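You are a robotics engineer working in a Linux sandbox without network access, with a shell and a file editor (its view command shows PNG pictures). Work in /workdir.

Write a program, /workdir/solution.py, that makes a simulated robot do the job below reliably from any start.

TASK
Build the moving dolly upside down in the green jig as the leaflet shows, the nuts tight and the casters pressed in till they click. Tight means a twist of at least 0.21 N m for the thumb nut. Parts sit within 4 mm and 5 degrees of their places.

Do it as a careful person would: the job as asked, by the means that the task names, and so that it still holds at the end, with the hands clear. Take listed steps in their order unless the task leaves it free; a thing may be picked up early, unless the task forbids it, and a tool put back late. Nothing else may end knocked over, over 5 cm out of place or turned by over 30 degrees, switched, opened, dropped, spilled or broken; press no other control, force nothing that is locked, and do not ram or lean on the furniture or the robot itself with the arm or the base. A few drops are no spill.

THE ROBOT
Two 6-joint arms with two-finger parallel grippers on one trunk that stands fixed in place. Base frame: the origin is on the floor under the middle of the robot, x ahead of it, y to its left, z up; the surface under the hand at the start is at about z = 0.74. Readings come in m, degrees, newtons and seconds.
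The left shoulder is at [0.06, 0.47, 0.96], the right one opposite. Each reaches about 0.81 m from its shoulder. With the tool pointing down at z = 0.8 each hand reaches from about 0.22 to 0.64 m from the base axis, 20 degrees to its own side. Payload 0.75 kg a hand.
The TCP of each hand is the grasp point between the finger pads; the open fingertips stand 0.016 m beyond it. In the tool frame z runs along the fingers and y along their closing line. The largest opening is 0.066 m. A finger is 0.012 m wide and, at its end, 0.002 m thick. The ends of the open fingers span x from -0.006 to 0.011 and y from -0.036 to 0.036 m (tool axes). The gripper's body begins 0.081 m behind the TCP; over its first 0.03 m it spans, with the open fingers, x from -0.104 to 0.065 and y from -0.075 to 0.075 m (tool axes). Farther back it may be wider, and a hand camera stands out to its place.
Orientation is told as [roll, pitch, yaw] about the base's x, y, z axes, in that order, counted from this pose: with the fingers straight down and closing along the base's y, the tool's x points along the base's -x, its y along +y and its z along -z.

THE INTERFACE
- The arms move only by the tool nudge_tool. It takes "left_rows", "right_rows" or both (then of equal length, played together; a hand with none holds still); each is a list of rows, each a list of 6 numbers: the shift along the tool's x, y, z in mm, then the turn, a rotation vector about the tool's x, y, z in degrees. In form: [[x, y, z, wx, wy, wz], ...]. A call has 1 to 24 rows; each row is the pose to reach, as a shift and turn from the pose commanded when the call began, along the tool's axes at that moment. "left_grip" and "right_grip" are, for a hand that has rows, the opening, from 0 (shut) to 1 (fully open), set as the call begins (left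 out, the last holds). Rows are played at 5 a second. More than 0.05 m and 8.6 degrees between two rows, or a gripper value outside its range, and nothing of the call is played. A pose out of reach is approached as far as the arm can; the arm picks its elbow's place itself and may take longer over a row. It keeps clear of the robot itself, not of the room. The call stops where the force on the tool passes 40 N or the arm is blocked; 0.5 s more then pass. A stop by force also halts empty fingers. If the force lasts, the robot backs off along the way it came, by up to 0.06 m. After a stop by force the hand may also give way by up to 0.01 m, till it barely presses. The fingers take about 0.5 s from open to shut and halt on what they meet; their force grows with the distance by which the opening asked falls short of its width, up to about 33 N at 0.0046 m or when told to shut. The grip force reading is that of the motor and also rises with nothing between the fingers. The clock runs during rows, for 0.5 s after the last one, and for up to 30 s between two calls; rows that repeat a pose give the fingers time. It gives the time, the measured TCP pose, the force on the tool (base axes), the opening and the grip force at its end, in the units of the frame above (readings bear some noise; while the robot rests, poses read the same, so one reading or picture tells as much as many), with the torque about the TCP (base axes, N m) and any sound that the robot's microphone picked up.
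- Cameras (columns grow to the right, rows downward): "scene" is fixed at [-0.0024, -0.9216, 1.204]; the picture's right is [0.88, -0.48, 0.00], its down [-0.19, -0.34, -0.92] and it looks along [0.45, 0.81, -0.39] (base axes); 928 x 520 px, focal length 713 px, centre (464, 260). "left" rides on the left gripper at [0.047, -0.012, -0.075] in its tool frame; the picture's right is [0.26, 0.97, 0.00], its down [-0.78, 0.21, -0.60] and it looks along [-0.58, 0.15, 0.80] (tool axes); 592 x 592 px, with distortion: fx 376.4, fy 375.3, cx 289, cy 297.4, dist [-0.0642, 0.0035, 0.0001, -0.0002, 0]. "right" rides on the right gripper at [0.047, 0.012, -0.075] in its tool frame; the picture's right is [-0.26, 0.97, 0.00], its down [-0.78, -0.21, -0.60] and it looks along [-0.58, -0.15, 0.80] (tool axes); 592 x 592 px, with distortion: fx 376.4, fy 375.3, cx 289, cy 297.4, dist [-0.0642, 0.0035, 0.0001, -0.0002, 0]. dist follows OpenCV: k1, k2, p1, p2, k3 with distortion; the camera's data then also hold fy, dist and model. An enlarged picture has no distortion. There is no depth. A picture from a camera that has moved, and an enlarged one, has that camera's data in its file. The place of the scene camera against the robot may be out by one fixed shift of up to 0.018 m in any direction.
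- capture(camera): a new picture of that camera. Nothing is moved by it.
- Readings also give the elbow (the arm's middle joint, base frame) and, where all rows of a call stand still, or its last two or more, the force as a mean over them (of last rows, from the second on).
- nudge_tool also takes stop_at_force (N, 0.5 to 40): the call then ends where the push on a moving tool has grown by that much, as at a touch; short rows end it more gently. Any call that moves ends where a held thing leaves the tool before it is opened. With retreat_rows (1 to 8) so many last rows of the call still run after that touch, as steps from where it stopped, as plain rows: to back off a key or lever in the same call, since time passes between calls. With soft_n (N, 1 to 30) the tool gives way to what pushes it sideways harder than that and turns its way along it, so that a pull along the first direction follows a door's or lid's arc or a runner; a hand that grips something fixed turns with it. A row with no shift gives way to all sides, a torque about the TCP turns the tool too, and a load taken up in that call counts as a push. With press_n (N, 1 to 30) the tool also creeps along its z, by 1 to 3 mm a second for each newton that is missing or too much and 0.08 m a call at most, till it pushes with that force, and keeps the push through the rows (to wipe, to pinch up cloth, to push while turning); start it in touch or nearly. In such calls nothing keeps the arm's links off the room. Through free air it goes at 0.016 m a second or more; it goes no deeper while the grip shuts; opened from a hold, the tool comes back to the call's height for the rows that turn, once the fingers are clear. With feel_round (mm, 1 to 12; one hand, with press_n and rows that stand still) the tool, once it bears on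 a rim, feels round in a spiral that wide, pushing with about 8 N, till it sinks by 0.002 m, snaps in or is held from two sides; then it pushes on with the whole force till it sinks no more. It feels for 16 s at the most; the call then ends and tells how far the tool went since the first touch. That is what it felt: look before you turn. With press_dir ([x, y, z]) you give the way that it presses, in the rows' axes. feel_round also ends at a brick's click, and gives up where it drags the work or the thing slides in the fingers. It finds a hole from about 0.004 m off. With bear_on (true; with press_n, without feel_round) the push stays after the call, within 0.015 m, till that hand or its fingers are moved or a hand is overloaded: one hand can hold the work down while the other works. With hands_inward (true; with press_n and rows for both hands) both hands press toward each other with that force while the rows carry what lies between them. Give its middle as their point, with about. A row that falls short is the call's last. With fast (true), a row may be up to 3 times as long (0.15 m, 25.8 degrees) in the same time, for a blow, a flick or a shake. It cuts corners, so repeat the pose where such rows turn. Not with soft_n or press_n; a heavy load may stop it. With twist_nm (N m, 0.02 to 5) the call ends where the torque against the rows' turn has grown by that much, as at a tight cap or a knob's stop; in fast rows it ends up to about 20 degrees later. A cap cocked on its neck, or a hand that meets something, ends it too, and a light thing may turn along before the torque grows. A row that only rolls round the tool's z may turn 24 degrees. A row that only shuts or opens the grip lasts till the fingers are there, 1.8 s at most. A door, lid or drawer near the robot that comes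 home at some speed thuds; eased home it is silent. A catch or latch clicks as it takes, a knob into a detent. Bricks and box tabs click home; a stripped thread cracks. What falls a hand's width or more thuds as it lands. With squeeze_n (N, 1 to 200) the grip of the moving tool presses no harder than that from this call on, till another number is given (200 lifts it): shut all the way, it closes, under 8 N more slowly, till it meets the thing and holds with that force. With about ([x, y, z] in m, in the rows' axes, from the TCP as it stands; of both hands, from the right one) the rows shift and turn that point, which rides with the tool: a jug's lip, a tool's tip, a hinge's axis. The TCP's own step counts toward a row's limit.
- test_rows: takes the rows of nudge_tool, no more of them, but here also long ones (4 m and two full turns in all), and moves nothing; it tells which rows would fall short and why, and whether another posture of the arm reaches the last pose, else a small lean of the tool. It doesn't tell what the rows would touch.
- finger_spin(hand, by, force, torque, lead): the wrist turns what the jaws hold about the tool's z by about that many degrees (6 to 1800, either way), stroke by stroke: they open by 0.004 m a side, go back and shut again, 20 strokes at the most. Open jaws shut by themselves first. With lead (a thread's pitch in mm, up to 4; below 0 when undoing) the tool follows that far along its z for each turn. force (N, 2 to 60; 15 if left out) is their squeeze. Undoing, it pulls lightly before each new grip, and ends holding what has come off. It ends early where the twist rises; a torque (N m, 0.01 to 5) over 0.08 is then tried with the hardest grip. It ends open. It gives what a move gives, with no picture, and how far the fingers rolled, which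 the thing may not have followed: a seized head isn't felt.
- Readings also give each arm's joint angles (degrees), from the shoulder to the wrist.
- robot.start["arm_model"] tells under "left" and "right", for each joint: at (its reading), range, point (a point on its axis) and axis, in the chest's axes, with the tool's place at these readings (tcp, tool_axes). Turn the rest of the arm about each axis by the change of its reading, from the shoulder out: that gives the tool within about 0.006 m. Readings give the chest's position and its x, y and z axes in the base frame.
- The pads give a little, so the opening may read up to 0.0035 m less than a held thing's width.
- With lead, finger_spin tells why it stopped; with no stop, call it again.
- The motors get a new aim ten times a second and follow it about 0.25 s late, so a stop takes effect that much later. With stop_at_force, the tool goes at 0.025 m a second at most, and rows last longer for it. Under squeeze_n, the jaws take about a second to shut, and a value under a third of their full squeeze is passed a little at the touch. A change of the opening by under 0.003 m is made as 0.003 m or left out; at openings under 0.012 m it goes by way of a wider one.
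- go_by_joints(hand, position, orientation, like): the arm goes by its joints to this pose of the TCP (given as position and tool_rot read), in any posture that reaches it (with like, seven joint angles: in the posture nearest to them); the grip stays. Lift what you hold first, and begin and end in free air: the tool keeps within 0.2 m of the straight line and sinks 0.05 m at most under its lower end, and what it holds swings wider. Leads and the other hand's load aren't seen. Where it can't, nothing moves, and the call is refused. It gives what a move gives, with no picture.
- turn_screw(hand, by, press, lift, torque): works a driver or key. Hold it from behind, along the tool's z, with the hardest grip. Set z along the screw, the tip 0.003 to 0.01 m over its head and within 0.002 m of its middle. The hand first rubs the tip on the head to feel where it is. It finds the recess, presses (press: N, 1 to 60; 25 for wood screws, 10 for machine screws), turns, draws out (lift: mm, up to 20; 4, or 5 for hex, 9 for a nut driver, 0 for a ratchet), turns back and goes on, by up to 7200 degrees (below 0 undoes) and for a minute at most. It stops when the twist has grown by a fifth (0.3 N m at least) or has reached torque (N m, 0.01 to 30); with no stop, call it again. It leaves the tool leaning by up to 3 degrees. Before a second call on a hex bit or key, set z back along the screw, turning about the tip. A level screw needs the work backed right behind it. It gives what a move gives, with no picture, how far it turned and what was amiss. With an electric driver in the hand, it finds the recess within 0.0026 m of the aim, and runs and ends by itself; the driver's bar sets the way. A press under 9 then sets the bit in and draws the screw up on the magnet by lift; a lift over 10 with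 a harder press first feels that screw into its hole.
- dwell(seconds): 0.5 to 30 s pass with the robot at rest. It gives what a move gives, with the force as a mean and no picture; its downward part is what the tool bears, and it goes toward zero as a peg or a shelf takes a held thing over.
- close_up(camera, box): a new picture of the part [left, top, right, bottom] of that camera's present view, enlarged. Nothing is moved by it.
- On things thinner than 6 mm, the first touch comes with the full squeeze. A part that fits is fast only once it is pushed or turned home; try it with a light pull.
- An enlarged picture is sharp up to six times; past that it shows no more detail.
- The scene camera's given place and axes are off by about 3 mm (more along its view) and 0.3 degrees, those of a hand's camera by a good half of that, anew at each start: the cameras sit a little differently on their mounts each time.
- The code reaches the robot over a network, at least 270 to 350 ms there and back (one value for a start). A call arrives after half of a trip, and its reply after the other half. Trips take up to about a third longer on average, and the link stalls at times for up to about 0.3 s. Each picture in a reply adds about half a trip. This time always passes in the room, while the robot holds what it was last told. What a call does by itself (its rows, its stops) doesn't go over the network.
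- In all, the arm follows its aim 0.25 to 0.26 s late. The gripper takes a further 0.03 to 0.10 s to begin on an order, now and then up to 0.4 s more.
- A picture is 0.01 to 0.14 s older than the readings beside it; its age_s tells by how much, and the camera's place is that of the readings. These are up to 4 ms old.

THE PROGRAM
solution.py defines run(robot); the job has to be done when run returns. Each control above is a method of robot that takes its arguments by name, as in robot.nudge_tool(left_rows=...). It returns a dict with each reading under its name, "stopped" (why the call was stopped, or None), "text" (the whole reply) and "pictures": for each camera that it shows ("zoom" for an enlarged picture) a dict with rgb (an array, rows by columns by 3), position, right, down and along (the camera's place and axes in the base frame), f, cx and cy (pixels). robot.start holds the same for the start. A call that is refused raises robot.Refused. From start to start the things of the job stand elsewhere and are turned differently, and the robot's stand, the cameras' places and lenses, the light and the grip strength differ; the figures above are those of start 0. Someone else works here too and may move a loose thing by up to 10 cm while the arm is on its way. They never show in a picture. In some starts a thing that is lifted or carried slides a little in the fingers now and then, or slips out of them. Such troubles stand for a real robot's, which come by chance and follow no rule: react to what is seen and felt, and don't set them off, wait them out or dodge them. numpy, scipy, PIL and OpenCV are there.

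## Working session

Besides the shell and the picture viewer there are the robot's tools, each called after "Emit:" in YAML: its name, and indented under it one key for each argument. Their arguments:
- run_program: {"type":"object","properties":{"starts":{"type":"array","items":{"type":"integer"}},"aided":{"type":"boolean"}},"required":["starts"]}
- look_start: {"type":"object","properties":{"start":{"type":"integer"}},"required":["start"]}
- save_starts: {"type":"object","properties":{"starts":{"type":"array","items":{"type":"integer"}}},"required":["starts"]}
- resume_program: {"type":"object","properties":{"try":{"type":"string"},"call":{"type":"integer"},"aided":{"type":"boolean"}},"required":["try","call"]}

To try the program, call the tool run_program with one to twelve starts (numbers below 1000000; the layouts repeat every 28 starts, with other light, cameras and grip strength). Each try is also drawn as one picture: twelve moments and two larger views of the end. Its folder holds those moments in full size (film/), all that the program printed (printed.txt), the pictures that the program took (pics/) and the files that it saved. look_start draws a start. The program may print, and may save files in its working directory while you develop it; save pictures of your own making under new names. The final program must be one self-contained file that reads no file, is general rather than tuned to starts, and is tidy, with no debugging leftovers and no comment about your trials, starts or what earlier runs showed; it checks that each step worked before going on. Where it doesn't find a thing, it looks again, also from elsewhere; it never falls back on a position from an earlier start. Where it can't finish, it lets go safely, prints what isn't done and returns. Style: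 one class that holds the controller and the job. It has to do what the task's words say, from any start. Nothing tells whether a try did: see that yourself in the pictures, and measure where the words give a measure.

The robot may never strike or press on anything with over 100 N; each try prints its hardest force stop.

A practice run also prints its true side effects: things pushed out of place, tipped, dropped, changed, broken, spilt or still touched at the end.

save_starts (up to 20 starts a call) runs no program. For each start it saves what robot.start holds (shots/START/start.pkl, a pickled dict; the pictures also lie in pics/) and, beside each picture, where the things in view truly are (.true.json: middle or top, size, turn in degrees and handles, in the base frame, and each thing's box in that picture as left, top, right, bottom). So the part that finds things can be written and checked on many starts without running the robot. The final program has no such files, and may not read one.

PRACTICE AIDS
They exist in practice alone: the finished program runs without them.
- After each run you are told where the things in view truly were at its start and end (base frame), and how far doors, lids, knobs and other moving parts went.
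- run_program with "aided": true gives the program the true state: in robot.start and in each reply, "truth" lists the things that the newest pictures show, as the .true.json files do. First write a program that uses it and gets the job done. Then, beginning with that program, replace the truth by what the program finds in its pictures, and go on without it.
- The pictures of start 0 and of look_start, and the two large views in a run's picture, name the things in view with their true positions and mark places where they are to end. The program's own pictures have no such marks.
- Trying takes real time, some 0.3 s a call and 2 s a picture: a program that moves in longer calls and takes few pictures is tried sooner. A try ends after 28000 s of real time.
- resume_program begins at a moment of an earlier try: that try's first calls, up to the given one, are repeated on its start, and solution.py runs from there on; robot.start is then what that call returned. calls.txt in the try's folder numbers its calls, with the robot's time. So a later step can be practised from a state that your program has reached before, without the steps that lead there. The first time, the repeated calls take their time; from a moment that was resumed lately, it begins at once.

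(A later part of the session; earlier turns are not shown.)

Emit:
run_program:
  starts: [71,74,75,76,77,78,79,82,83,84,86,89]

```text
start 71: the program ran to its end; ended at 2491 s after 836 calls; force stops 0; side effects: dolly washer2 on the floor; picture: runs/045_start71/film.png
truly, at the start (base frame, m): middle slat middle [0.661, -0.096, 0.759], turned 1.0 degrees; carpeted rail middle [0.46, -0.261, 0.767], turned -90.0 degrees; long board middle [0.486, 0.226, 0.749], turned 2.0 degrees; carpeted rail middle [0.435, 0.414, 0.767], turned -110.0 degrees; long board middle [0.524, 0.301, 0.749], turned 180.0 degrees; washer middle [0.41, -0.442, 0.757], turned -90.0 degrees; washer middle [0.47, -0.442, 0.757], turned -90.0 degrees; washer middle [0.548, -0.444, 0.753], turned -85.0 degrees; washer middle [0.59, -0.442, 0.757], turned -90.0 degrees; thumb nut middle [0.76, -0.44, 0.747], turned 16.0 degrees; caster middle [0.372, -0.373, 0.776], turned 37.0 degrees; thumb nut middle [0.351, -0.434, 0.747], turned -52.0 degrees; caster middle [0.347, -0.117, 0.755], turned -47.0 degrees; thumb nut middle [0.664, -0.253, 0.747], turned -72.0 degrees; caster middle [0.546, -0.393, 0.755], turned 48.0 degrees; thumb nut middle [0.763, -0.382, 0.747], turned 18.0 degrees
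truly, at the end (base frame, m): middle slat middle [0.496, -0.028, 0.771], turned -90.0 degrees; carpeted rail middle [0.495, -0.128, 0.779], turned -90.0 degrees; long board middle [0.574, -0.028, 0.783], turned 90.0 degrees; carpeted rail middle [0.496, 0.072, 0.779], turned 90.0 degrees; long board middle [0.417, -0.028, 0.783], turned -90.0 degrees; washer middle [0.418, 0.071, 0.793], turned -140.0 degrees; washer middle [0.573, -0.128, 0.793], turned -105.0 degrees; washer middle [0.724, -0.99, 0.001], turned 139.0 degrees; washer middle [0.574, 0.073, 0.793], turned -114.0 degrees; thumb nut middle [0.76, -0.44, 0.747], turned 16.0 degrees; caster middle [0.372, -0.373, 0.776], turned 37.0 degrees; thumb nut middle [0.351, -0.434, 0.747], turned -52.0 degrees; caster middle [0.347, -0.117, 0.755], turned -47.0 degrees; thumb nut middle [0.664, -0.253, 0.747], turned -72.0 degrees; caster middle [0.546, -0.393, 0.755], turned 48.0 degrees; thumb nut middle [0.763, -0.382, 0.747], turned 18.0 degrees
Setback with a washer: the washer cannot be brought to its place in this grip.
Setback with a washer: the right arm was stopped: stopped in row 1 (right hand): the held thing left the tool; the commanded pose is now the measured one.
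Setback with a washer: a washer is not to be found.
Stopped: a washer is not to be found. Not done: the washers; the nuts; the casters.

start 74: the program ran to its end; ended at 61 s after 24 calls; force stops 0; side effects: none; picture: runs/045_start74/film.png
truly, at the start (base frame, m): middle slat middle [0.621, -0.078, 0.759], turned 0.0 degrees; carpeted rail middle [0.396, -0.299, 0.767], turned -100.0 degrees; long board middle [0.471, 0.145, 0.749], turned 0.0 degrees; carpeted rail middle [0.47, 0.312, 0.767], turned -79.0 degrees; long board middle [0.45, 0.212, 0.749], turned 0.0 degrees; washer middle [0.36, -0.493, 0.757], turned -90.0 degrees; washer middle [0.42, -0.493, 0.757], turned -90.0 degrees; washer middle [0.48, -0.493, 0.757], turned -90.0 degrees; washer middle [0.523, -0.489, 0.753], turned -86.0 degrees; thumb nut middle [0.603, -0.283, 0.747], turned -27.0 degrees; caster middle [0.304, -0.471, 0.755], turned -113.0 degrees; thumb nut middle [0.589, -0.337, 0.747], turned -144.0 degrees; caster middle [0.288, -0.401, 0.755], turned 177.0 degrees; thumb nut middle [0.6, -0.225, 0.747], turned 141.0 degrees; caster middle [0.693, -0.341, 0.755], turned 71.0 degrees; thumb nut middle [0.606, -0.454, 0.747], turned 92.0 degrees
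truly, at the end (base frame, m): middle slat middle [0.621, -0.078, 0.759], turned 0.0 degrees; carpeted rail middle [0.396, -0.299, 0.767], turned -100.0 degrees; long board middle [0.471, 0.145, 0.749], turned 0.0 degrees; carpeted rail middle [0.47, 0.312, 0.767], turned -79.0 degrees; long board middle [0.45, 0.212, 0.749], turned 0.0 degrees; washer middle [0.36, -0.493, 0.757], turned -90.0 degrees; washer middle [0.42, -0.493, 0.757], turned -90.0 degrees; washer middle [0.48, -0.493, 0.757], turned -90.0 degrees; washer middle [0.523, -0.489, 0.753], turned -86.0 degrees; thumb nut middle [0.603, -0.283, 0.747], turned -27.0 degrees; caster middle [0.304, -0.471, 0.755], turned -113.0 degrees; thumb nut middle [0.589, -0.337, 0.747], turned -144.0 degrees; caster middle [0.288, -0.401, 0.755], turned 177.0 degrees; thumb nut middle [0.6, -0.225, 0.747], turned 141.0 degrees; caster middle [0.693, -0.341, 0.755], turned 71.0 degrees; thumb nut middle [0.606, -0.454, 0.747], turned 92.0 degrees
Stopped: the right camera does not find the jig. Not done: finding the parts; the rails and the slat; the boards; the washers; the nuts; the casters.

start 75: the program ran to its end; ended at 1868 s after 819 calls; force stops 0; side effects: none; picture: runs/045_start75/film.png
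truly, at the start (base frame, m): middle slat middle [0.613, -0.1, 0.759], turned -3.0 degrees; carpeted rail middle [0.405, -0.304, 0.767], turned -89.0 degrees; long board middle [0.557, 0.134, 0.749], turned -2.0 degrees; carpeted rail middle [0.465, 0.364, 0.767], turned -119.0 degrees; long board middle [0.474, 0.229, 0.749], turned -1.0 degrees; washer middle [0.36, -0.493, 0.757], turned -90.0 degrees; washer middle [0.42, -0.493, 0.757], turned -90.0 degrees; washer middle [0.464, -0.496, 0.753], turned -95.0 degrees; washer middle [0.54, -0.493, 0.757], turned -90.0 degrees; thumb nut middle [0.711, -0.493, 0.747], turned -95.0 degrees; caster middle [0.292, -0.213, 0.755], turned -22.0 degrees; thumb nut middle [0.66, -0.375, 0.747], turned -70.0 degrees; caster middle [0.287, -0.375, 0.755], turned 167.0 degrees; thumb nut middle [0.46, -0.456, 0.747], turned 68.0 degrees; caster middle [0.443, -0.211, 0.771], turned 79.0 degrees; thumb nut middle [0.733, -0.426, 0.747], turned -52.0 degrees
truly, at the end (base frame, m): middle slat middle [0.445, -0.077, 0.771], turned -90.0 degrees; carpeted rail middle [0.446, -0.177, 0.779], turned -90.0 degrees; long board middle [0.523, -0.077, 0.783], turned -89.0 degrees; carpeted rail middle [0.444, 0.022, 0.779], turned 90.0 degrees; long board middle [0.367, -0.078, 0.783], turned -90.0 degrees; washer middle [0.366, 0.023, 0.793], turned -179.0 degrees; washer middle [0.524, -0.177, 0.793], turned 66.0 degrees; washer middle [0.522, 0.023, 0.793], turned 1.0 degrees; thumb nut middle [0.368, -0.177, 0.801], turned -107.0 degrees; caster middle [0.521, 0.061, 0.808], turned -89.0 degrees; thumb nut middle [0.522, 0.022, 0.801], turned -116.0 degrees; caster middle [0.367, -0.224, 0.808], turned -91.0 degrees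; thumb nut middle [0.366, 0.023, 0.801], turned 64.0 degrees; caster middle [0.525, -0.223, 0.808], turned -90.0 degrees; thumb nut middle [0.524, -0.177, 0.801], turned -83.0 degrees; caster middle [0.366, 0.06, 0.808], turned -90.0 degrees
Setback with a nut: the nut is not where it was.
The dolly is built.

start 76: the program ran to its end; ended at 1866 s after 849 calls; force stops 0; side effects: none; picture: runs/045_start76/film.png
truly, at the start (base frame, m): middle slat middle [0.613, -0.081, 0.759], turned -2.0 degrees; carpeted rail middle [0.402, -0.322, 0.767], turned -93.0 degrees; long board middle [0.431, 0.131, 0.749], turned 3.0 degrees; carpeted rail middle [0.498, 0.315, 0.767], turned -101.0 degrees; long board middle [0.469, 0.216, 0.749], turned 2.0 degrees; washer middle [0.36, -0.493, 0.757], turned -90.0 degrees; washer middle [0.42, -0.493, 0.757], turned -90.0 degrees; washer middle [0.48, -0.493, 0.757], turned -90.0 degrees; washer middle [0.54, -0.493, 0.757], turned -90.0 degrees; thumb nut middle [0.617, -0.259, 0.747], turned -141.0 degrees; caster middle [0.302, -0.494, 0.755], turned 166.0 degrees; thumb nut middle [0.687, -0.372, 0.747], turned 45.0 degrees; caster middle [0.29, -0.234, 0.757], turned 130.0 degrees; thumb nut middle [0.55, -0.283, 0.747], turned -123.0 degrees; caster middle [0.489, -0.449, 0.756], turned 36.0 degrees; thumb nut middle [0.667, -0.448, 0.747], turned 71.0 degrees
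truly, at the end (base frame, m): middle slat middle [0.445, -0.078, 0.771], turned 90.0 degrees; carpeted rail middle [0.445, -0.178, 0.779], turned -90.0 degrees; long board middle [0.523, -0.078, 0.783], turned 90.0 degrees; carpeted rail middle [0.445, 0.022, 0.779], turned 90.0 degrees; long board middle [0.367, -0.078, 0.783], turned 90.0 degrees; washer middle [0.366, 0.023, 0.793], turned -165.0 degrees; washer middle [0.367, -0.178, 0.793], turned 31.0 degrees; washer middle [0.523, -0.179, 0.793], turned -6.0 degrees; washer middle [0.522, 0.022, 0.793], turned -157.0 degrees; thumb nut middle [0.523, 0.022, 0.801], turned 169.0 degrees; caster middle [0.368, -0.223, 0.808], turned -90.0 degrees; thumb nut middle [0.523, -0.178, 0.801], turned 67.0 degrees; caster middle [0.522, 0.06, 0.808], turned -90.0 degrees; thumb nut middle [0.367, 0.023, 0.801], turned 179.0 degrees; caster middle [0.524, -0.224, 0.808], turned -90.0 degrees; thumb nut middle [0.367, -0.177, 0.801], turned 66.0 degrees
Setback with a board: the right arm was stopped: stopped in row 7 (right hand): the held thing left the tool; the commanded pose is now the measured one.
The dolly is built.

start 77: the program ran to its end; ended at 1879 s after 833 calls; force stops 0; side effects: none; picture: runs/045_start77/film.png
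truly, at the start (base frame, m): middle slat middle [0.619, -0.107, 0.759], turned -2.0 degrees; carpeted rail middle [0.375, -0.319, 0.767], turned -95.0 degrees; long board middle [0.445, 0.145, 0.749], turned -3.0 degrees; carpeted rail middle [0.483, 0.318, 0.767], turned -91.0 degrees; long board middle [0.534, 0.23, 0.749], turned 1.0 degrees; washer middle [0.36, -0.493, 0.757], turned -90.0 degrees; washer middle [0.42, -0.493, 0.757], turned -90.0 degrees; washer middle [0.48, -0.493, 0.757], turned -90.0 degrees; washer middle [0.54, -0.493, 0.757], turned -90.0 degrees; thumb nut middle [0.289, -0.236, 0.747], turned 42.0 degrees; caster middle [0.679, -0.478, 0.755], turned 21.0 degrees; thumb nut middle [0.516, -0.303, 0.747], turned 109.0 degrees; caster middle [0.603, -0.476, 0.755], turned -17.0 degrees; thumb nut middle [0.622, -0.398, 0.747], turned 87.0 degrees; caster middle [0.699, -0.378, 0.755], turned -31.0 degrees; thumb nut middle [0.478, -0.45, 0.747], turned 10.0 degrees
truly, at the end (base frame, m): middle slat middle [0.445, -0.077, 0.771], turned -90.0 degrees; carpeted rail middle [0.445, -0.178, 0.779], turned -91.0 degrees; long board middle [0.523, -0.078, 0.783], turned -89.0 degrees; carpeted rail middle [0.445, 0.022, 0.779], turned 89.0 degrees; long board middle [0.367, -0.076, 0.783], turned -90.0 degrees; washer middle [0.366, 0.023, 0.793], turned 106.0 degrees; washer middle [0.367, -0.176, 0.793], turned -8.0 degrees; washer middle [0.522, 0.022, 0.793], turned -148.0 degrees; thumb nut middle [0.367, 0.023, 0.801], turned -75.0 degrees; caster middle [0.366, -0.222, 0.808], turned -89.0 degrees; thumb nut middle [0.523, 0.022, 0.801], turned 131.0 degrees; caster middle [0.524, -0.223, 0.808], turned -90.0 degrees; caster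 middle [0.368, 0.062, 0.808], turned -90.0 degrees; thumb nut middle [0.367, -0.177, 0.801], turned 26.0 degrees; caster middle [0.521, 0.061, 0.808], turned -90.0 degrees; candle middle [0.335, 0.477, 0.777], turned -90.0 degrees
The dolly is built.

start 78: the program ran to its end; ended at 1949 s after 852 calls; force stops 0; side effects: none; picture: runs/045_start78/film.png
truly, at the start (base frame, m): middle slat middle [0.632, -0.063, 0.759], turned 4.0 degrees; carpeted rail middle [0.379, -0.294, 0.767], turned -98.0 degrees; long board middle [0.454, 0.145, 0.749], turned 177.0 degrees; carpeted rail middle [0.434, 0.303, 0.767], turned -87.0 degrees; long board middle [0.46, 0.225, 0.749], turned 0.0 degrees; washer middle [0.36, -0.493, 0.757], turned -90.0 degrees; washer middle [0.42, -0.493, 0.757], turned -90.0 degrees; washer middle [0.48, -0.493, 0.757], turned -90.0 degrees; washer middle [0.54, -0.493, 0.757], turned -90.0 degrees; thumb nut middle [0.557, -0.327, 0.747], turned 120.0 degrees; caster middle [0.615, -0.412, 0.755], turned 107.0 degrees; thumb nut middle [0.519, -0.454, 0.747], turned -180.0 degrees; caster middle [0.3, -0.071, 0.755], turned 164.0 degrees; thumb nut middle [0.362, -0.445, 0.747], turned -63.0 degrees; caster middle [0.595, -0.222, 0.757], turned -43.0 degrees; thumb nut middle [0.709, -0.452, 0.747], turned 85.0 degrees
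truly, at the end (base frame, m): middle slat middle [0.445, -0.077, 0.771], turned 90.0 degrees; carpeted rail middle [0.445, -0.178, 0.779], turned -91.0 degrees; long board middle [0.523, -0.078, 0.783], turned 91.0 degrees; carpeted rail middle [0.445, 0.022, 0.779], turned 89.0 degrees; long board middle [0.367, -0.077, 0.783], turned 90.0 degrees; washer middle [0.367, 0.023, 0.793], turned -151.0 degrees; washer middle [0.367, -0.176, 0.793], turned 5.0 degrees; washer middle [0.523, 0.022, 0.793], turned -93.0 degrees; thumb nut middle [0.523, 0.021, 0.801], turned 169.0 degrees; caster middle [0.524, -0.223, 0.808], turned -90.0 degrees; thumb nut middle [0.523, -0.178, 0.801], turned 174.0 degrees; caster middle [0.522, 0.061, 0.808], turned -90.0 degrees; thumb nut middle [0.367, 0.023, 0.801], turned -116.0 degrees; caster middle [0.367, 0.061, 0.808], turned -90.0 degrees; thumb nut middle [0.367, -0.177, 0.801], turned 70.0 degrees; caster middle [0.368, -0.223, 0.808], turned -91.0 degrees
The dolly is built.

start 79: the program ran to its end; ended at 437 s after 193 calls; force stops 0; side effects: none; picture: runs/045_start79/film.png
truly, at the start (base frame, m): middle slat middle [0.655, -0.106, 0.759], turned -2.0 degrees; carpeted rail middle [0.459, -0.313, 0.767], turned -90.0 degrees; long board middle [0.469, 0.14, 0.749], turned 7.0 degrees; carpeted rail middle [0.42, 0.348, 0.767], turned -89.0 degrees; long board middle [0.478, 0.231, 0.749], turned -2.0 degrees; washer middle [0.36, -0.493, 0.757], turned -90.0 degrees; washer middle [0.42, -0.493, 0.757], turned -90.0 degrees; washer middle [0.48, -0.493, 0.757], turned -90.0 degrees; washer middle [0.54, -0.493, 0.757], turned -90.0 degrees; thumb nut middle [0.563, -0.456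, 0.747], turned 32.0 degrees; caster middle [0.544, -0.265, 0.759], turned 15.0 degrees; thumb nut middle [0.582, -0.544, 0.747], turned -167.0 degrees; caster middle [0.312, -0.292, 0.755], turned 6.0 degrees; thumb nut middle [0.285, -0.47, 0.747], turned 153.0 degrees; caster middle [0.648, -0.337, 0.755], turned -125.0 degrees; thumb nut middle [0.613, -0.251, 0.747], turned 173.0 degrees
truly, at the end (base frame, m): middle slat middle [0.655, -0.106, 0.759], turned -2.0 degrees; carpeted rail middle [0.445, -0.178, 0.779], turned -90.0 degrees; long board middle [0.469, 0.14, 0.749], turned 7.0 degrees; carpeted rail middle [0.42, 0.348, 0.767], turned -89.0 degrees; long board middle [0.478, 0.231, 0.749], turned -2.0 degrees; washer middle [0.36, -0.493, 0.757], turned -90.0 degrees; washer middle [0.42, -0.493, 0.757], turned -90.0 degrees; washer middle [0.48, -0.493, 0.757], turned -90.0 degrees; washer middle [0.54, -0.493, 0.757], turned -90.0 degrees; thumb nut middle [0.563, -0.456, 0.747], turned 32.0 degrees; caster middle [0.565, -0.4, 0.776], turned -58.0 degrees; thumb nut middle [0.582, -0.544, 0.747], turned -167.0 degrees; caster middle [0.312, -0.292, 0.755], turned 6.0 degrees; thumb nut middle [0.285, -0.47, 0.747], turned 153.0 degrees; caster middle [0.648, -0.337, 0.755], turned -125.0 degrees; thumb nut middle [0.623, -0.444, 0.747], turned 150.0 degrees
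Setback with a slat: the slat was hemmed in.
Setback with a slat: the slat was hemmed in.
Setback with a slat: no arm can take the slat where it has to go.
Setback with a slat: no arm can take the slat where it has to go.
Setback with a slat: no arm can take the slat where it has to go.
Setback with a slat: no arm can take the slat where it has to go.
Setback with a slat: no arm can take the slat where it has to go.
Setback with a slat: no arm can take the slat where it has to go.
Setback with a slat: no arm can take the slat where it has to go.
Setback with a slat: no arm can take the slat where it has to go.
Stopped: no arm can take the slat where it has to go. Not done: the rails and the slat; the boards; the washers; the nuts; the casters.

start 82: the program ran to its end; ended at 2098 s after 955 calls; force stops 0; side effects: none; picture: runs/045_start82/film.png
truly, at the start (base frame, m): middle slat middle [0.617, -0.054, 0.759], turned 5.0 degrees; carpeted rail middle [0.378, -0.298, 0.767], turned -96.0 degrees; long board middle [0.426, 0.157, 0.749], turned 1.0 degrees; carpeted rail middle [0.62, 0.304, 0.767], turned -94.0 degrees; long board middle [0.46, 0.225, 0.749], turned 0.0 degrees; washer middle [0.36, -0.493, 0.757], turned -90.0 degrees; washer middle [0.435, -0.498, 0.753], turned -92.0 degrees; washer middle [0.496, -0.498, 0.753], turned -93.0 degrees; washer middle [0.54, -0.493, 0.757], turned -90.0 degrees; thumb nut middle [0.67, -0.334, 0.747], turned -24.0 degrees; caster middle [0.301, -0.122, 0.755], turned 173.0 degrees; thumb nut middle [0.603, -0.438, 0.747], turned 14.0 degrees; caster middle [0.288, -0.489, 0.755], turned 2.0 degrees; thumb nut middle [0.609, -0.236, 0.747], turned 148.0 degrees; caster middle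 [0.41, -0.455, 0.76], turned -142.0 degrees; thumb nut middle [0.583, -0.299, 0.747], turned 128.0 degrees
truly, at the end (base frame, m): middle slat middle [0.445, -0.077, 0.771], turned -90.0 degrees; carpeted rail middle [0.445, -0.177, 0.779], turned -90.0 degrees; long board middle [0.523, -0.077, 0.783], turned 91.0 degrees; carpeted rail middle [0.445, 0.022, 0.779], turned -91.0 degrees; long board middle [0.367, -0.076, 0.783], turned 90.0 degrees; washer middle [0.366, 0.024, 0.793], turned -178.0 degrees; washer middle [0.367, -0.176, 0.793], turned -61.0 degrees; washer middle [0.524, -0.177, 0.793], turned -56.0 degrees; washer middle [0.523, 0.021, 0.793], turned -90.0 degrees; thumb nut middle [0.523, -0.178, 0.801], turned -41.0 degrees; caster middle [0.522, 0.061, 0.808], turned -90.0 degrees; thumb nut middle [0.367, -0.177, 0.801], turned 31.0 degrees; caster middle [0.367, -0.222, 0.808], turned -91.0 degrees; thumb nut middle [0.523, 0.022, 0.801], turned 96.0 degrees; caster middle [0.366, 0.062, 0.808], turned -90.0 degrees; thumb nut middle [0.367, 0.023, 0.801], turned -146.0 degrees
truly, parts that move: first dolly wheel turns from 0 (shut) to 360 (open) degrees: -2.4 at the start, -87.5 to -2.4 on the way, -87.5 at the end; fourth dolly wheel turns from 0 (shut) to 360 (open) degrees: 0.6 at the start, 0.6 to 0.6 on the way, 0.6 at the end; second dolly wheel turns from 0 (shut) to 360 (open) degrees: -0 at the start, -0 to -0 on the way, -0 at the end; third dolly wheel turns from 0 (shut) to 360 (open) degrees: 6.6 at the start, 6 to 7.6 on the way, 6 at the end
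Setback with a board: the board does not go in.
Setback with a caster: the caster does not click in.
The dolly is built.

start 83: the program ran to its end; ended at 2169 s after 931 calls; force stops 0; side effects: none; picture: runs/045_start83/film.png
truly, at the start (base frame, m): middle slat middle [0.62, -0.044, 0.759], turned 4.0 degrees; carpeted rail middle [0.393, -0.327, 0.767], turned -88.0 degrees; long board middle [0.463, 0.132, 0.749], turned 0.0 degrees; carpeted rail middle [0.514, 0.391, 0.767], turned -91.0 degrees; long board middle [0.431, 0.273, 0.749], turned -14.0 degrees; washer middle [0.36, -0.493, 0.757], turned -90.0 degrees; washer middle [0.437, -0.493, 0.753], turned -94.0 degrees; washer middle [0.48, -0.493, 0.757], turned -90.0 degrees; washer middle [0.54, -0.493, 0.757], turned -90.0 degrees; thumb nut middle [0.555, -0.457, 0.747], turned 101.0 degrees; caster middle [0.301, -0.103, 0.755], turned -44.0 degrees; thumb nut middle [0.729, -0.385, 0.747], turned -67.0 degrees; caster middle [0.261, -0.468, 0.755], turned -92.0 degrees; thumb nut middle [0.633, -0.415, 0.747], turned 13.0 degrees; caster middle [0.262, -0.251, 0.755], turned -85.0 degrees; thumb nut middle [0.607, -0.265, 0.747], turned -88.0 degrees
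truly, at the end (base frame, m): middle slat middle [0.445, -0.078, 0.771], turned 90.0 degrees; carpeted rail middle [0.446, -0.178, 0.779], turned -90.0 degrees; long board middle [0.523, -0.077, 0.783], turned -89.0 degrees; carpeted rail middle [0.444, 0.022, 0.779], turned 90.0 degrees; long board middle [0.367, -0.078, 0.783], turned 91.0 degrees; washer middle [0.366, 0.022, 0.793], turned 106.0 degrees; washer middle [0.368, -0.177, 0.793], turned -34.0 degrees; washer middle [0.524, -0.177, 0.793], turned -90.0 degrees; washer middle [0.522, 0.022, 0.793], turned -91.0 degrees; thumb nut middle [0.524, -0.178, 0.801], turned 104.0 degrees; caster middle [0.521, 0.061, 0.808], turned -90.0 degrees; thumb nut middle [0.368, -0.178, 0.801], turned -5.0 degrees; caster middle [0.369, -0.224, 0.808], turned -90.0 degrees; thumb nut middle [0.366, 0.022, 0.801], turned 70.0 degrees; caster middle [0.365, 0.06, 0.808], turned -90.0 degrees; thumb nut middle [0.522, 0.022, 0.801], turned -83.0 degrees
Setback with a caster: the right arm was stopped: stopped in row 8 (right hand): the held thing left the tool; the commanded pose is now the measured one.
The dolly is built.

start 84: the program ran to its end; ended at 2167 s after 943 calls; force stops 0; side effects: none; picture: runs/045_start84/film.png
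truly, at the start (base frame, m): middle slat middle [0.624, -0.06, 0.759], turned 1.0 degrees; carpeted rail middle [0.405, -0.306, 0.767], turned -90.0 degrees; long board middle [0.455, 0.131, 0.749], turned -2.0 degrees; carpeted rail middle [0.486, 0.363, 0.767], turned 132.0 degrees; long board middle [0.465, 0.214, 0.749], turned 1.0 degrees; washer middle [0.377, -0.494, 0.753], turned -87.0 degrees; washer middle [0.42, -0.493, 0.757], turned -90.0 degrees; washer middle [0.48, -0.493, 0.757], turned -90.0 degrees; washer middle [0.54, -0.493, 0.757], turned -90.0 degrees; thumb nut middle [0.28, -0.166, 0.747], turned -126.0 degrees; caster middle [0.276, -0.386, 0.755], turned -15.0 degrees; thumb nut middle [0.717, -0.346, 0.747], turned -111.0 degrees; caster middle [0.407, -0.217, 0.771], turned 116.0 degrees; thumb nut middle [0.267, -0.259, 0.747], turned 3.0 degrees; caster middle [0.602, -0.494, 0.755], turned 164.0 degrees; thumb nut middle [0.642, -0.36, 0.747], turned 75.0 degrees
truly, at the end (base frame, m): middle slat middle [0.445, -0.077, 0.771], turned 90.0 degrees; carpeted rail middle [0.445, -0.178, 0.779], turned -91.0 degrees; long board middle [0.522, -0.078, 0.783], turned -90.0 degrees; carpeted rail middle [0.445, 0.022, 0.779], turned 90.0 degrees; long board middle [0.368, -0.077, 0.783], turned -90.0 degrees; washer middle [0.367, 0.023, 0.793], turned -22.0 degrees; washer middle [0.367, -0.177, 0.793], turned -33.0 degrees; washer middle [0.522, 0.021, 0.793], turned -88.0 degrees; thumb nut middle [0.523, 0.022, 0.801], turned 96.0 degrees; caster middle [0.367, 0.062, 0.808], turned -90.0 degrees; thumb nut middle [0.367, -0.177, 0.801], turned -150.0 degrees; caster middle [0.524, -0.223, 0.808], turned -90.0 degrees;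 thumb nut middle [0.367, 0.023, 0.801], turned -109.0 degrees; caster middle [0.368, -0.222, 0.808], turned -90.0 degrees; caster middle [0.521, 0.061, 0.808], turned -90.0 degrees; candle middle [0.335, 0.477, 0.777], turned -90.0 degrees
Setback with a board: the board is not where it was.
The dolly is built.

start 86: the program ran to its end; ended at 1962 s after 893 calls; force stops 0; side effects: none; picture: runs/045_start86/film.png
truly, at the start (base frame, m): middle slat middle [0.628, -0.096, 0.759], turned -177.0 degrees; carpeted rail middle [0.387, -0.32, 0.767], turned -83.0 degrees; long board middle [0.419, 0.115, 0.749], turned 179.0 degrees; carpeted rail middle [0.43, 0.383, 0.767], turned -108.0 degrees; long board middle [0.581, 0.245, 0.749], turned -11.0 degrees; washer middle [0.36, -0.493, 0.757], turned -90.0 degrees; washer middle [0.42, -0.491, 0.757], turned -88.0 degrees; washer middle [0.48, -0.493, 0.757], turned -90.0 degrees; washer middle [0.54, -0.493, 0.757], turned -90.0 degrees; thumb nut middle [0.625, -0.325, 0.747], turned 60.0 degrees; caster middle [0.292, -0.237, 0.755], turned 155.0 degrees; thumb nut middle [0.636, -0.251, 0.747], turned -74.0 degrees; caster middle [0.278, -0.423, 0.755], turned 162.0 degrees; thumb nut middle [0.529, -0.336, 0.747], turned 64.0 degrees; caster middle [0.594, -0.447, 0.755], turned 49.0 degrees; thumb nut middle [0.713, -0.507, 0.747], turned -4.0 degrees
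truly, at the end (base frame, m): middle slat middle [0.446, -0.078, 0.771], turned -90.0 degrees; carpeted rail middle [0.446, -0.177, 0.779], turned -90.0 degrees; long board middle [0.523, -0.078, 0.783], turned -89.0 degrees; carpeted rail middle [0.445, 0.022, 0.779], turned 89.0 degrees; long board middle [0.368, -0.077, 0.783], turned -90.0 degrees; washer middle [0.367, 0.023, 0.793], turned -180.0 degrees; washer middle [0.368, -0.177, 0.793], turned 54.0 degrees; washer middle [0.524, -0.178, 0.793], turned 15.0 degrees; washer middle [0.522, 0.022, 0.793], turned -62.0 degrees; thumb nut middle [0.524, -0.177, 0.801], turned 64.0 degrees; caster middle [0.521, 0.06, 0.808], turned -90.0 degrees; thumb nut middle [0.523, 0.022, 0.801], turned -119.0 degrees; caster middle [0.367, 0.061, 0.808], turned -90.0 degrees; thumb nut middle [0.367, 0.023, 0.801], turned 104.0 degrees; caster middle [0.526, -0.224, 0.808], turned -90.0 degrees; thumb nut middle [0.368, -0.177, 0.801], turned -6.0 degrees
Setback with a caster: the caster is not where it was.
The dolly is built.

start 89: the program ran to its end; ended at 2044 s after 875 calls; force stops 0; side effects: none; picture: runs/045_start89/film.png
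truly, at the start (base frame, m): middle slat middle [0.626, -0.053, 0.759], turned 0.0 degrees; carpeted rail middle [0.406, -0.295, 0.767], turned -86.0 degrees; long board middle [0.483, 0.14, 0.749], turned -2.0 degrees; carpeted rail middle [0.385, 0.303, 0.767], turned 93.0 degrees; long board middle [0.469, 0.221, 0.749], turned 0.0 degrees; washer middle [0.36, -0.493, 0.757], turned -90.0 degrees; washer middle [0.436, -0.494, 0.753], turned -88.0 degrees; washer middle [0.48, -0.493, 0.757], turned -90.0 degrees; washer middle [0.522, -0.498, 0.753], turned -86.0 degrees; thumb nut middle [0.557, -0.289, 0.747], turned -9.0 degrees; caster middle [0.288, -0.375, 0.755], turned -49.0 degrees; thumb nut middle [0.617, -0.218, 0.747], turned -33.0 degrees; caster middle [0.547, -0.439, 0.755], turned -108.0 degrees; thumb nut middle [0.326, -0.53, 0.747], turned -125.0 degrees; caster middle [0.689, -0.492, 0.755], turned -3.0 degrees; thumb nut middle [0.298, -0.451, 0.747], turned 177.0 degrees
truly, at the end (base frame, m): middle slat middle [0.445, -0.078, 0.771], turned 90.0 degrees; carpeted rail middle [0.446, -0.177, 0.779], turned -90.0 degrees; long board middle [0.523, -0.077, 0.783], turned -89.0 degrees; carpeted rail middle [0.444, 0.022, 0.779], turned 90.0 degrees; long board middle [0.368, -0.079, 0.783], turned -89.0 degrees; washer middle [0.368, -0.178, 0.793], turned -81.0 degrees; washer middle [0.522, 0.023, 0.793], turned -137.0 degrees; washer middle [0.524, -0.177, 0.793], turned -8.0 degrees; thumb nut middle [0.366, 0.022, 0.801], turned 30.0 degrees; caster middle [0.366, 0.06, 0.808], turned -90.0 degrees; thumb nut middle [0.522, 0.022, 0.801], turned 30.0 degrees; thumb nut middle [0.368, -0.178, 0.801], turned -142.0 degrees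; caster middle [0.369, -0.224, 0.808], turned -90.0 degrees; thumb nut middle [0.524, -0.177, 0.801], turned 99.0 degrees; caster middle [0.521, 0.061, 0.808], turned -89.0 degrees; third dolly wheel middle [0.369, -0.237, 0.833], turned to -15.5 degrees (shut 0.0, open 360.0)
truly, parts that move: second dolly wheel turns from 0 (shut) to 360 (open) degrees: -0.9 at the start, -0.9 to -0.9 on the way, -0.9 at the end; first dolly wheel turns from 0 (shut) to 360 (open) degrees: -0 at the start, -0 to -0 on the way, -0 at the end; third dolly wheel turns from 0 (shut) to 360 (open) degrees: -0 at the start, -15.5 to -0 on the way, -15.5 at the end
Setback with a rail: the rail is not where it was.
The dolly is built.
```

```bash
cd /workdir; ls runs/045_start74 runs/045_start74/pics; cat runs/045_start74/calls.txt | cut -c1-200
```

```text
runs/045_start74:
calls.txt
film
film.png
pics
printed.txt
solution.py

runs/045_start74/pics:
000_left.json
000_left.png
000_right.json
000_right.png
000_scene.json
000_scene.png
006_right.json
006_right.png
009_right.json
009_right.png
012_right.json
012_right.png
014_right.json
014_right.png
018_right.json
018_right.png
021_right.json
021_right.png
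023_right.json
023_right.png
027_right.json
027_right.png
1 0.9 s go_by_joints
2 2.1 s go_by_joints
3 6.9 s nudge_tool
4 10.4 s nudge_tool
5 10.7 s capture
6 14.0 s nudge_tool
7 14.4 s capture
8 20.4 s nudge_tool
9 20.7 s capture
10 24.2 s nudge_tool
11 24.6 s capture
12 31.1 s nudge_tool
13 34.6 s nudge_tool
14 34.9 s capture
15 38.9 s nudge_tool
16 39.2 s capture
17 43.2 s nudge_tool
18 43.5 s capture
19 50.2 s nudge_tool
20 51.3 s nudge_tool
21 51.6 s capture
22 53.5 s nudge_tool
23 56.2 s nudge_tool
24 60.5 s nudge_tool
```

View /workdir/runs/045_start74/film.png

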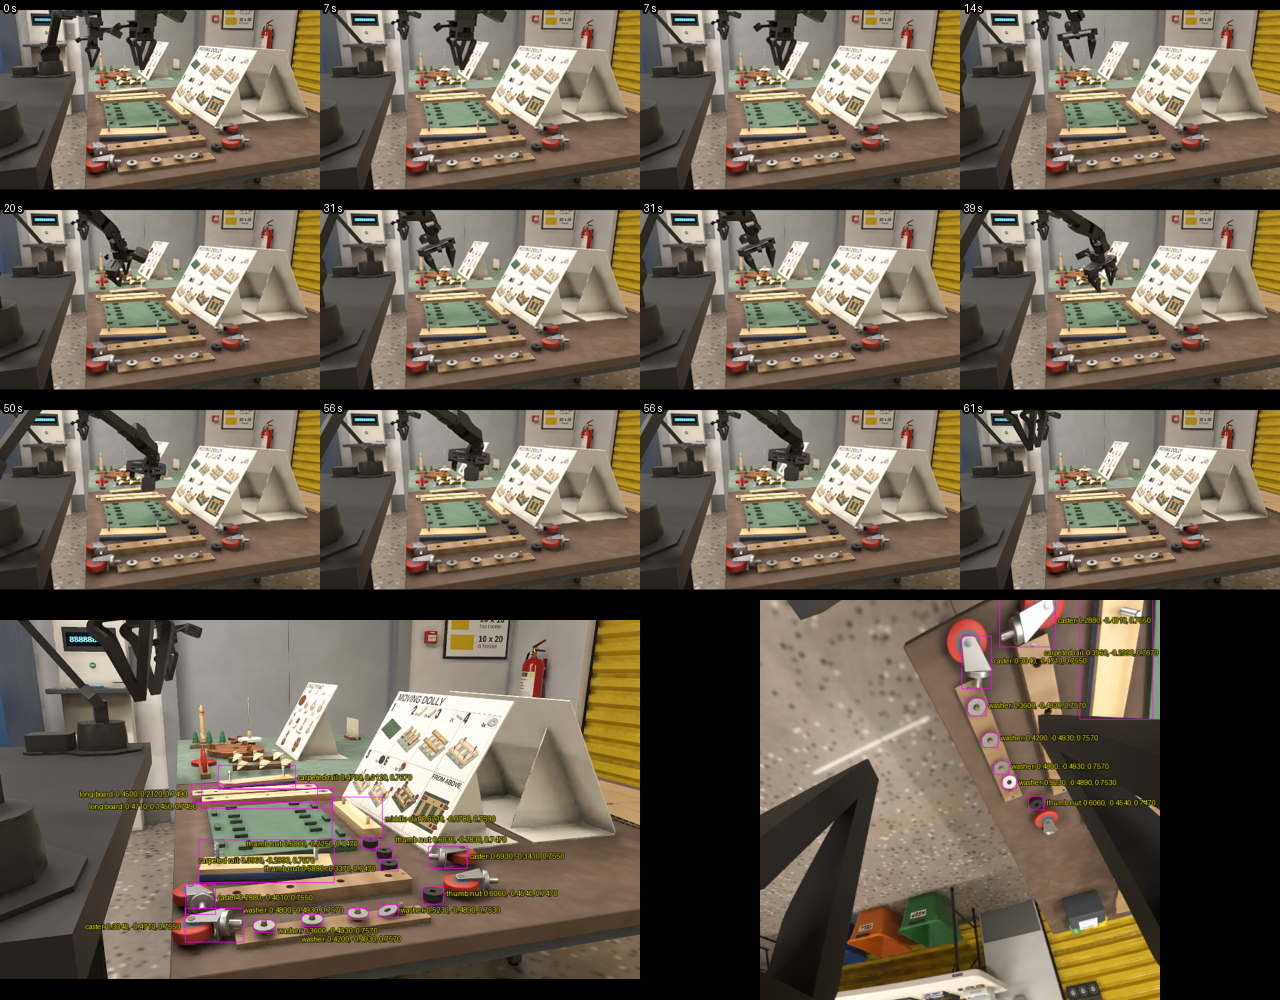

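Emit:
save_starts:
  starts: [71,74,79]

```text
shots/71: start.pkl, pics/000_scene.true.json, pics/000_right.true.json, pics/000_left.true.json
shots/74: start.pkl, pics/000_scene.true.json, pics/000_right.true.json, pics/000_left.true.json
shots/79: start.pkl, pics/000_scene.true.json, pics/000_right.true.json, pics/000_left.true.json
```

```bash
cd /workdir; cat dev/rp.py; grep -n "does not find the jig" -r dev/src; sed -n 1,140p dev/src/e_class.py
```

```text
"""replay of the first views of a clean run: rp.replay('042_start61') -> builder, views, remaining pictures"""
import sys; sys.path.insert(0,'/workdir/dev')
from harness import *
import glob,json
class Rep(Builder):
    loud=True
    def __init__(s,run):
        n=int(run.split('start')[1]); st=pickle.load(open(f'/workdir/shots/{n}/start.pkl','rb'))
        s.files=[f for f in sorted(glob.glob(f'/workdir/runs/{run}/pics/*.png'),key=lambda f:int(os.path.basename(f).split('_')[0])) if not os.path.basename(f).startswith('000')]
        s.q={}; super().__init__(SimpleNamespace(start=st)); s.k=0
    def note(s,*w):
        if s.loud and w[0] not in('jig','fingers'): print(*map(fmt,w))
    def joints(s,arm): return s.q[arm.name] if arm.name in s.q else super().joints(arm)
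    def opening(s,arm): return 66
    def anchor(s,arm): pass
    def go(s,*a): pass
    def vantage(s,*a): pass
    def park(s,arm): pass
    def load(s,k):
        f=s.files[k]; p=json.load(open(f[:-3]+'json')); p['rgb']=cv2.imread(f)[...,::-1]; arm=s.left if 'left' in f else s.right
        s.q[arm.name]=backward(inverse(pose(arm.base))@camera_reading(p)@inverse(arm.mount)); return arm,p
    def call(s,control,camera): arm,p=s.load(s.k); s.k+=1; assert arm.name==camera; return {'pictures':{camera:p}}
    def view(s,k):
        s.k=k; v=s.look(s.left if 'left' in s.files[k] else s.right); v.n=k; return v
if __name__=='__main__':
    b=Rep(sys.argv[1]); V=b.first_views(); b.take_stock(V); print(b.k,len(b.files))
    b.rooms=[]; b.robot=None
    for v in V: v.odds={}
    pickle.dump((vars(b),V),open(f'/workdir/runs/{sys.argv[1]}/rep.pkl','wb'))
def cached(run):
    d,V=pickle.load(open(f'/workdir/runs/{run}/rep.pkl','rb')); b=Rep.__new__(Rep); vars(b).update(d)
    for t in b.things:
        if t.kind in FORMS: t.form=FORMS[t.kind]
    for k,v in enumerate(V): v.n=k
    return b,V
dev/src/e_class.py:320:            raise Trouble(f"the {arm.name} camera does not find the jig")
COUNTS = {"board": 2, "rack": 1, "rail": 2, "slat": 1, "holder": 1, "caster": 4, "nut": 4, "washer": 4}
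# The thread's pitch, how far a nut slides on before the thread begins, and where its middle ends.
PITCH, NOSE, SEATED = 1.25, 5.2, JIG_TOP + BAR + BOARD + 2 + NUT
# How far a caster drops into a hole, how near a stud a nut must be on it, and the opening round a nut.
DROP, ON_STUD, ROUND_NUT = 8.0, 9.0, 42
TIME_ALLOWED = 5400
# The places each camera looks at to cover its side of the table.
TOURS = {"right": ((150, 0), (-120, -120), (-110, -340), (50, -380), (200, -400), (350, -380), (220, -250), (60, -230)),
         "left": ((-130, 100), (-90, 250), (110, 250), (110, 430), (-90, 430))}
# Views of the jig for the left arm, mirrored for the right: place, distance, lean and roll.
JIG_VIEWS = ((0, 20, 400, (0.3, 0), 0), (0, 0, 330, (0.1, -0.3), 50), (0, 40, 260, (0.5, -0.3), -60),
             (-30, 80, 240, (0.3, 0.3), -130), (0, 0, 300, (0, 0), 140), (40, 60, 220, (0.1, -0.5), 90),
             (-40, 60, 230, (0.7, -0.7), 0), (0, -60, 260, (-0.2, -0.6), -100))
# Ever wider detours: the height the hand keeps above, and how far it draws in towards the shoulder.
DETOURS = ((0, 0), (45, 0), (75, 0), (75, 60), (105, 0), (105, 70), (145, 0), (145, 70), (145, 140), (210, 120))


def among(thing, things):
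    return any(thing is other for other in things)


class Trouble(Exception):
    """A step did not go as planned."""


class Stuck(Trouble):
    """No arm can get at a thing."""


class Lost(Trouble):
    """A thing is nowhere to be seen."""


# What the geometry raises when a picture or a plan leaves it nothing to work with.
NUMERICAL = (ValueError, IndexError, ArithmeticError, np.linalg.LinAlgError, cv2.error)


class Builder:
    """Drives both arms and builds the dolly."""

    def __init__(self, robot):
        self.robot = robot
        self.reading = robot.start
        self.dice = np.random.default_rng(0)
        self.things, self.rooms, self.waiting = [], [], ()
        self.arms = [self.new_arm("right", -1), self.new_arm("left", 1)]
        self.right, self.left = self.arms

    def note(self, *words):
        pass

    # ------------------------------------------------------------ readings and motion

    def new_arm(self, name, side):
        start = self.robot.start
        base = 1000 * (np.array(start["arm_model"][name]["point"][1]) + start["chest position"])
        arm = SimpleNamespace(name=name, side=side, base=base, shoulder=base - [450, 0, 740],
                              errors=np.zeros(len(ERROR_SPREAD)), doubt=np.diag(ERROR_SPREAD ** 2),
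                              sightings=[], sent=None, way=np.zeros(6), trim=np.zeros(6), held=None,
                              table=np.log([135, 115, 100]))
        arm.mount = inverse(pose(base) @ forward(self.joints(arm))) @ camera_reading(start["pictures"][name])
        arm.fingers = inverse(arm.mount)
        return arm

    def call(self, control, **arguments):
        try:
            reply = getattr(self.robot, control)(**arguments)
        except self.robot.Refused as refusal:
            raise Trouble(f"{control} was refused: {refusal}") from refusal
        if "left_position" in reply:
            self.reading = reply
        return reply

    def joints(self, arm):
        """The arm's joints, from their own readings and from the finer reading of the tool."""
        coarse = rad(self.reading[arm.name + "_joint angles"])[[0, 1, 3, 4, 5, 6]]
        coarse[[0, 3, 5]] *= -arm.side
        axes = Rotation.from_euler("xyz", self.reading[arm.name + "_tool_rot"], degrees=True).as_matrix()
        tool = pose(1000 * np.array(self.reading[arm.name + "_position"]) - arm.base, axes * [-1, 1, -1])

        def miss(joints):
            return step_to(forward(joints), tool) / np.r_[[0.12] * 3, rad([0.04] * 3)]

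        rates = slopes(miss, coarse, [1e-5] * 6)
        return coarse - np.linalg.solve(rates.T @ rates + np.eye(6) / rad(0.15) ** 2, rates.T @ miss(coarse))

    def tool(self, arm):
        return tool_frame(arm, self.joints(arm))

    def opening(self, arm):
        return 1000 * self.reading[arm.name + "_width"]

    def anchor(self, arm):
        """Tells the arm outright to stay where it is, so that its command is known again."""
        joints = self.joints(arm)
        arm.sent = joints - sag(joints)
        frame, like = forward(arm.sent), np.degrees(arm.sent)
        like[[0, 3, 5]] *= -arm.side
        angles = Rotation.from_matrix(frame[:3, :3] * [-1, 1, -1]).as_euler("xyz", degrees=True)
        self.call("go_by_joints", hand=arm.name, position=((frame[:3, 3] + arm.base) / 1000).tolist(),
                  orientation=angles.tolist(), like=np.insert(like, 2, 0).tolist())

    def send(self, arm, commands, grip=None, **options):
        """Plays joint commands as rows. Returns the last reply."""
        if grip is not None:
            options[arm.name + "_grip"] = float(np.clip(grip / WIDE, 0, 1))
        rows = []
        for command in commands:
            last = rows[-1] if rows else arm.sent
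            step = step_to(forward(command), forward(last))
            parts = int(max(norm(step[:3]) / 46, norm(step[3:]) / rad(24 if options.get("fast") else 8))) + 1
            rows += list(np.linspace(last, command, parts + 1)[1:])
        for first in range(0, len(rows), 24):
            batch = np.array(rows[first:first + 24])
            relative = inverse(forward(arm.sent)) @ forward(batch)
            turns = np.degrees(turn_vector(relative[:, :3, :3]))
            options[arm.name + "_rows"] = np.c_[relative[:, :3, 3], turns].tolist()
            reply = self.call("nudge_tool", **options)
            arm.sent = batch[-1]
            if reply["stopped"] or "out of reach" in reply["text"]:
                self.anchor(arm)
                if "twist_nm" in options:
                    break
                raise Trouble(f"the {arm.name} arm was stopped: {reply['stopped'] or 'out of reach'}")
        return reply

    def play(self, arm, path, grip=None, pause=0, rest=1, lead=0.8, **options):
        """Moves through postures, leading each joint by its sag and friction."""
        commands, extreme = [], self.joints(arm)
        for joints in path:
            change = joints - extreme
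            onward = (change * arm.way > 0) | (np.abs(change) > rad(0.05))
            arm.way, extreme = np.where(onward, np.sign(change), arm.way), np.where(onward, joints, extreme)
            commands.append(joints - sag(joints) + lead * FRICTION * arm.way + arm.trim)
        commands = np.clip(commands, LOWEST, HIGHEST + rad(2))
        return self.send(arm, [arm.sent] * pause + list(commands) + [commands[-1]] * rest, grip, **options)

    def glide(self, arm, frame, stride=8.0, grip=None, **options):
        """Moves the tool along a straight line."""
        start = self.tool(arm)
```

```bash
cd /workdir; python3 - <<'E'
import cv2,glob,numpy as np
fs=sorted(glob.glob('runs/045_start74/pics/*_right.png'))[1:]
ims=[cv2.resize(cv2.imread(f),(400,400)) for f in fs]
for i,f in zip(ims,fs): cv2.putText(i,f.split('/')[-1],(5,20),0,0.6,(0,255,255),2)
while len(ims)%4: ims.append(np.zeros_like(ims[0]))
cv2.imwrite('m.png',np.vstack([np.hstack(ims[i:i+4]) for i in range(0,len(ims),4)]))
E
```

```text
(no output)
```

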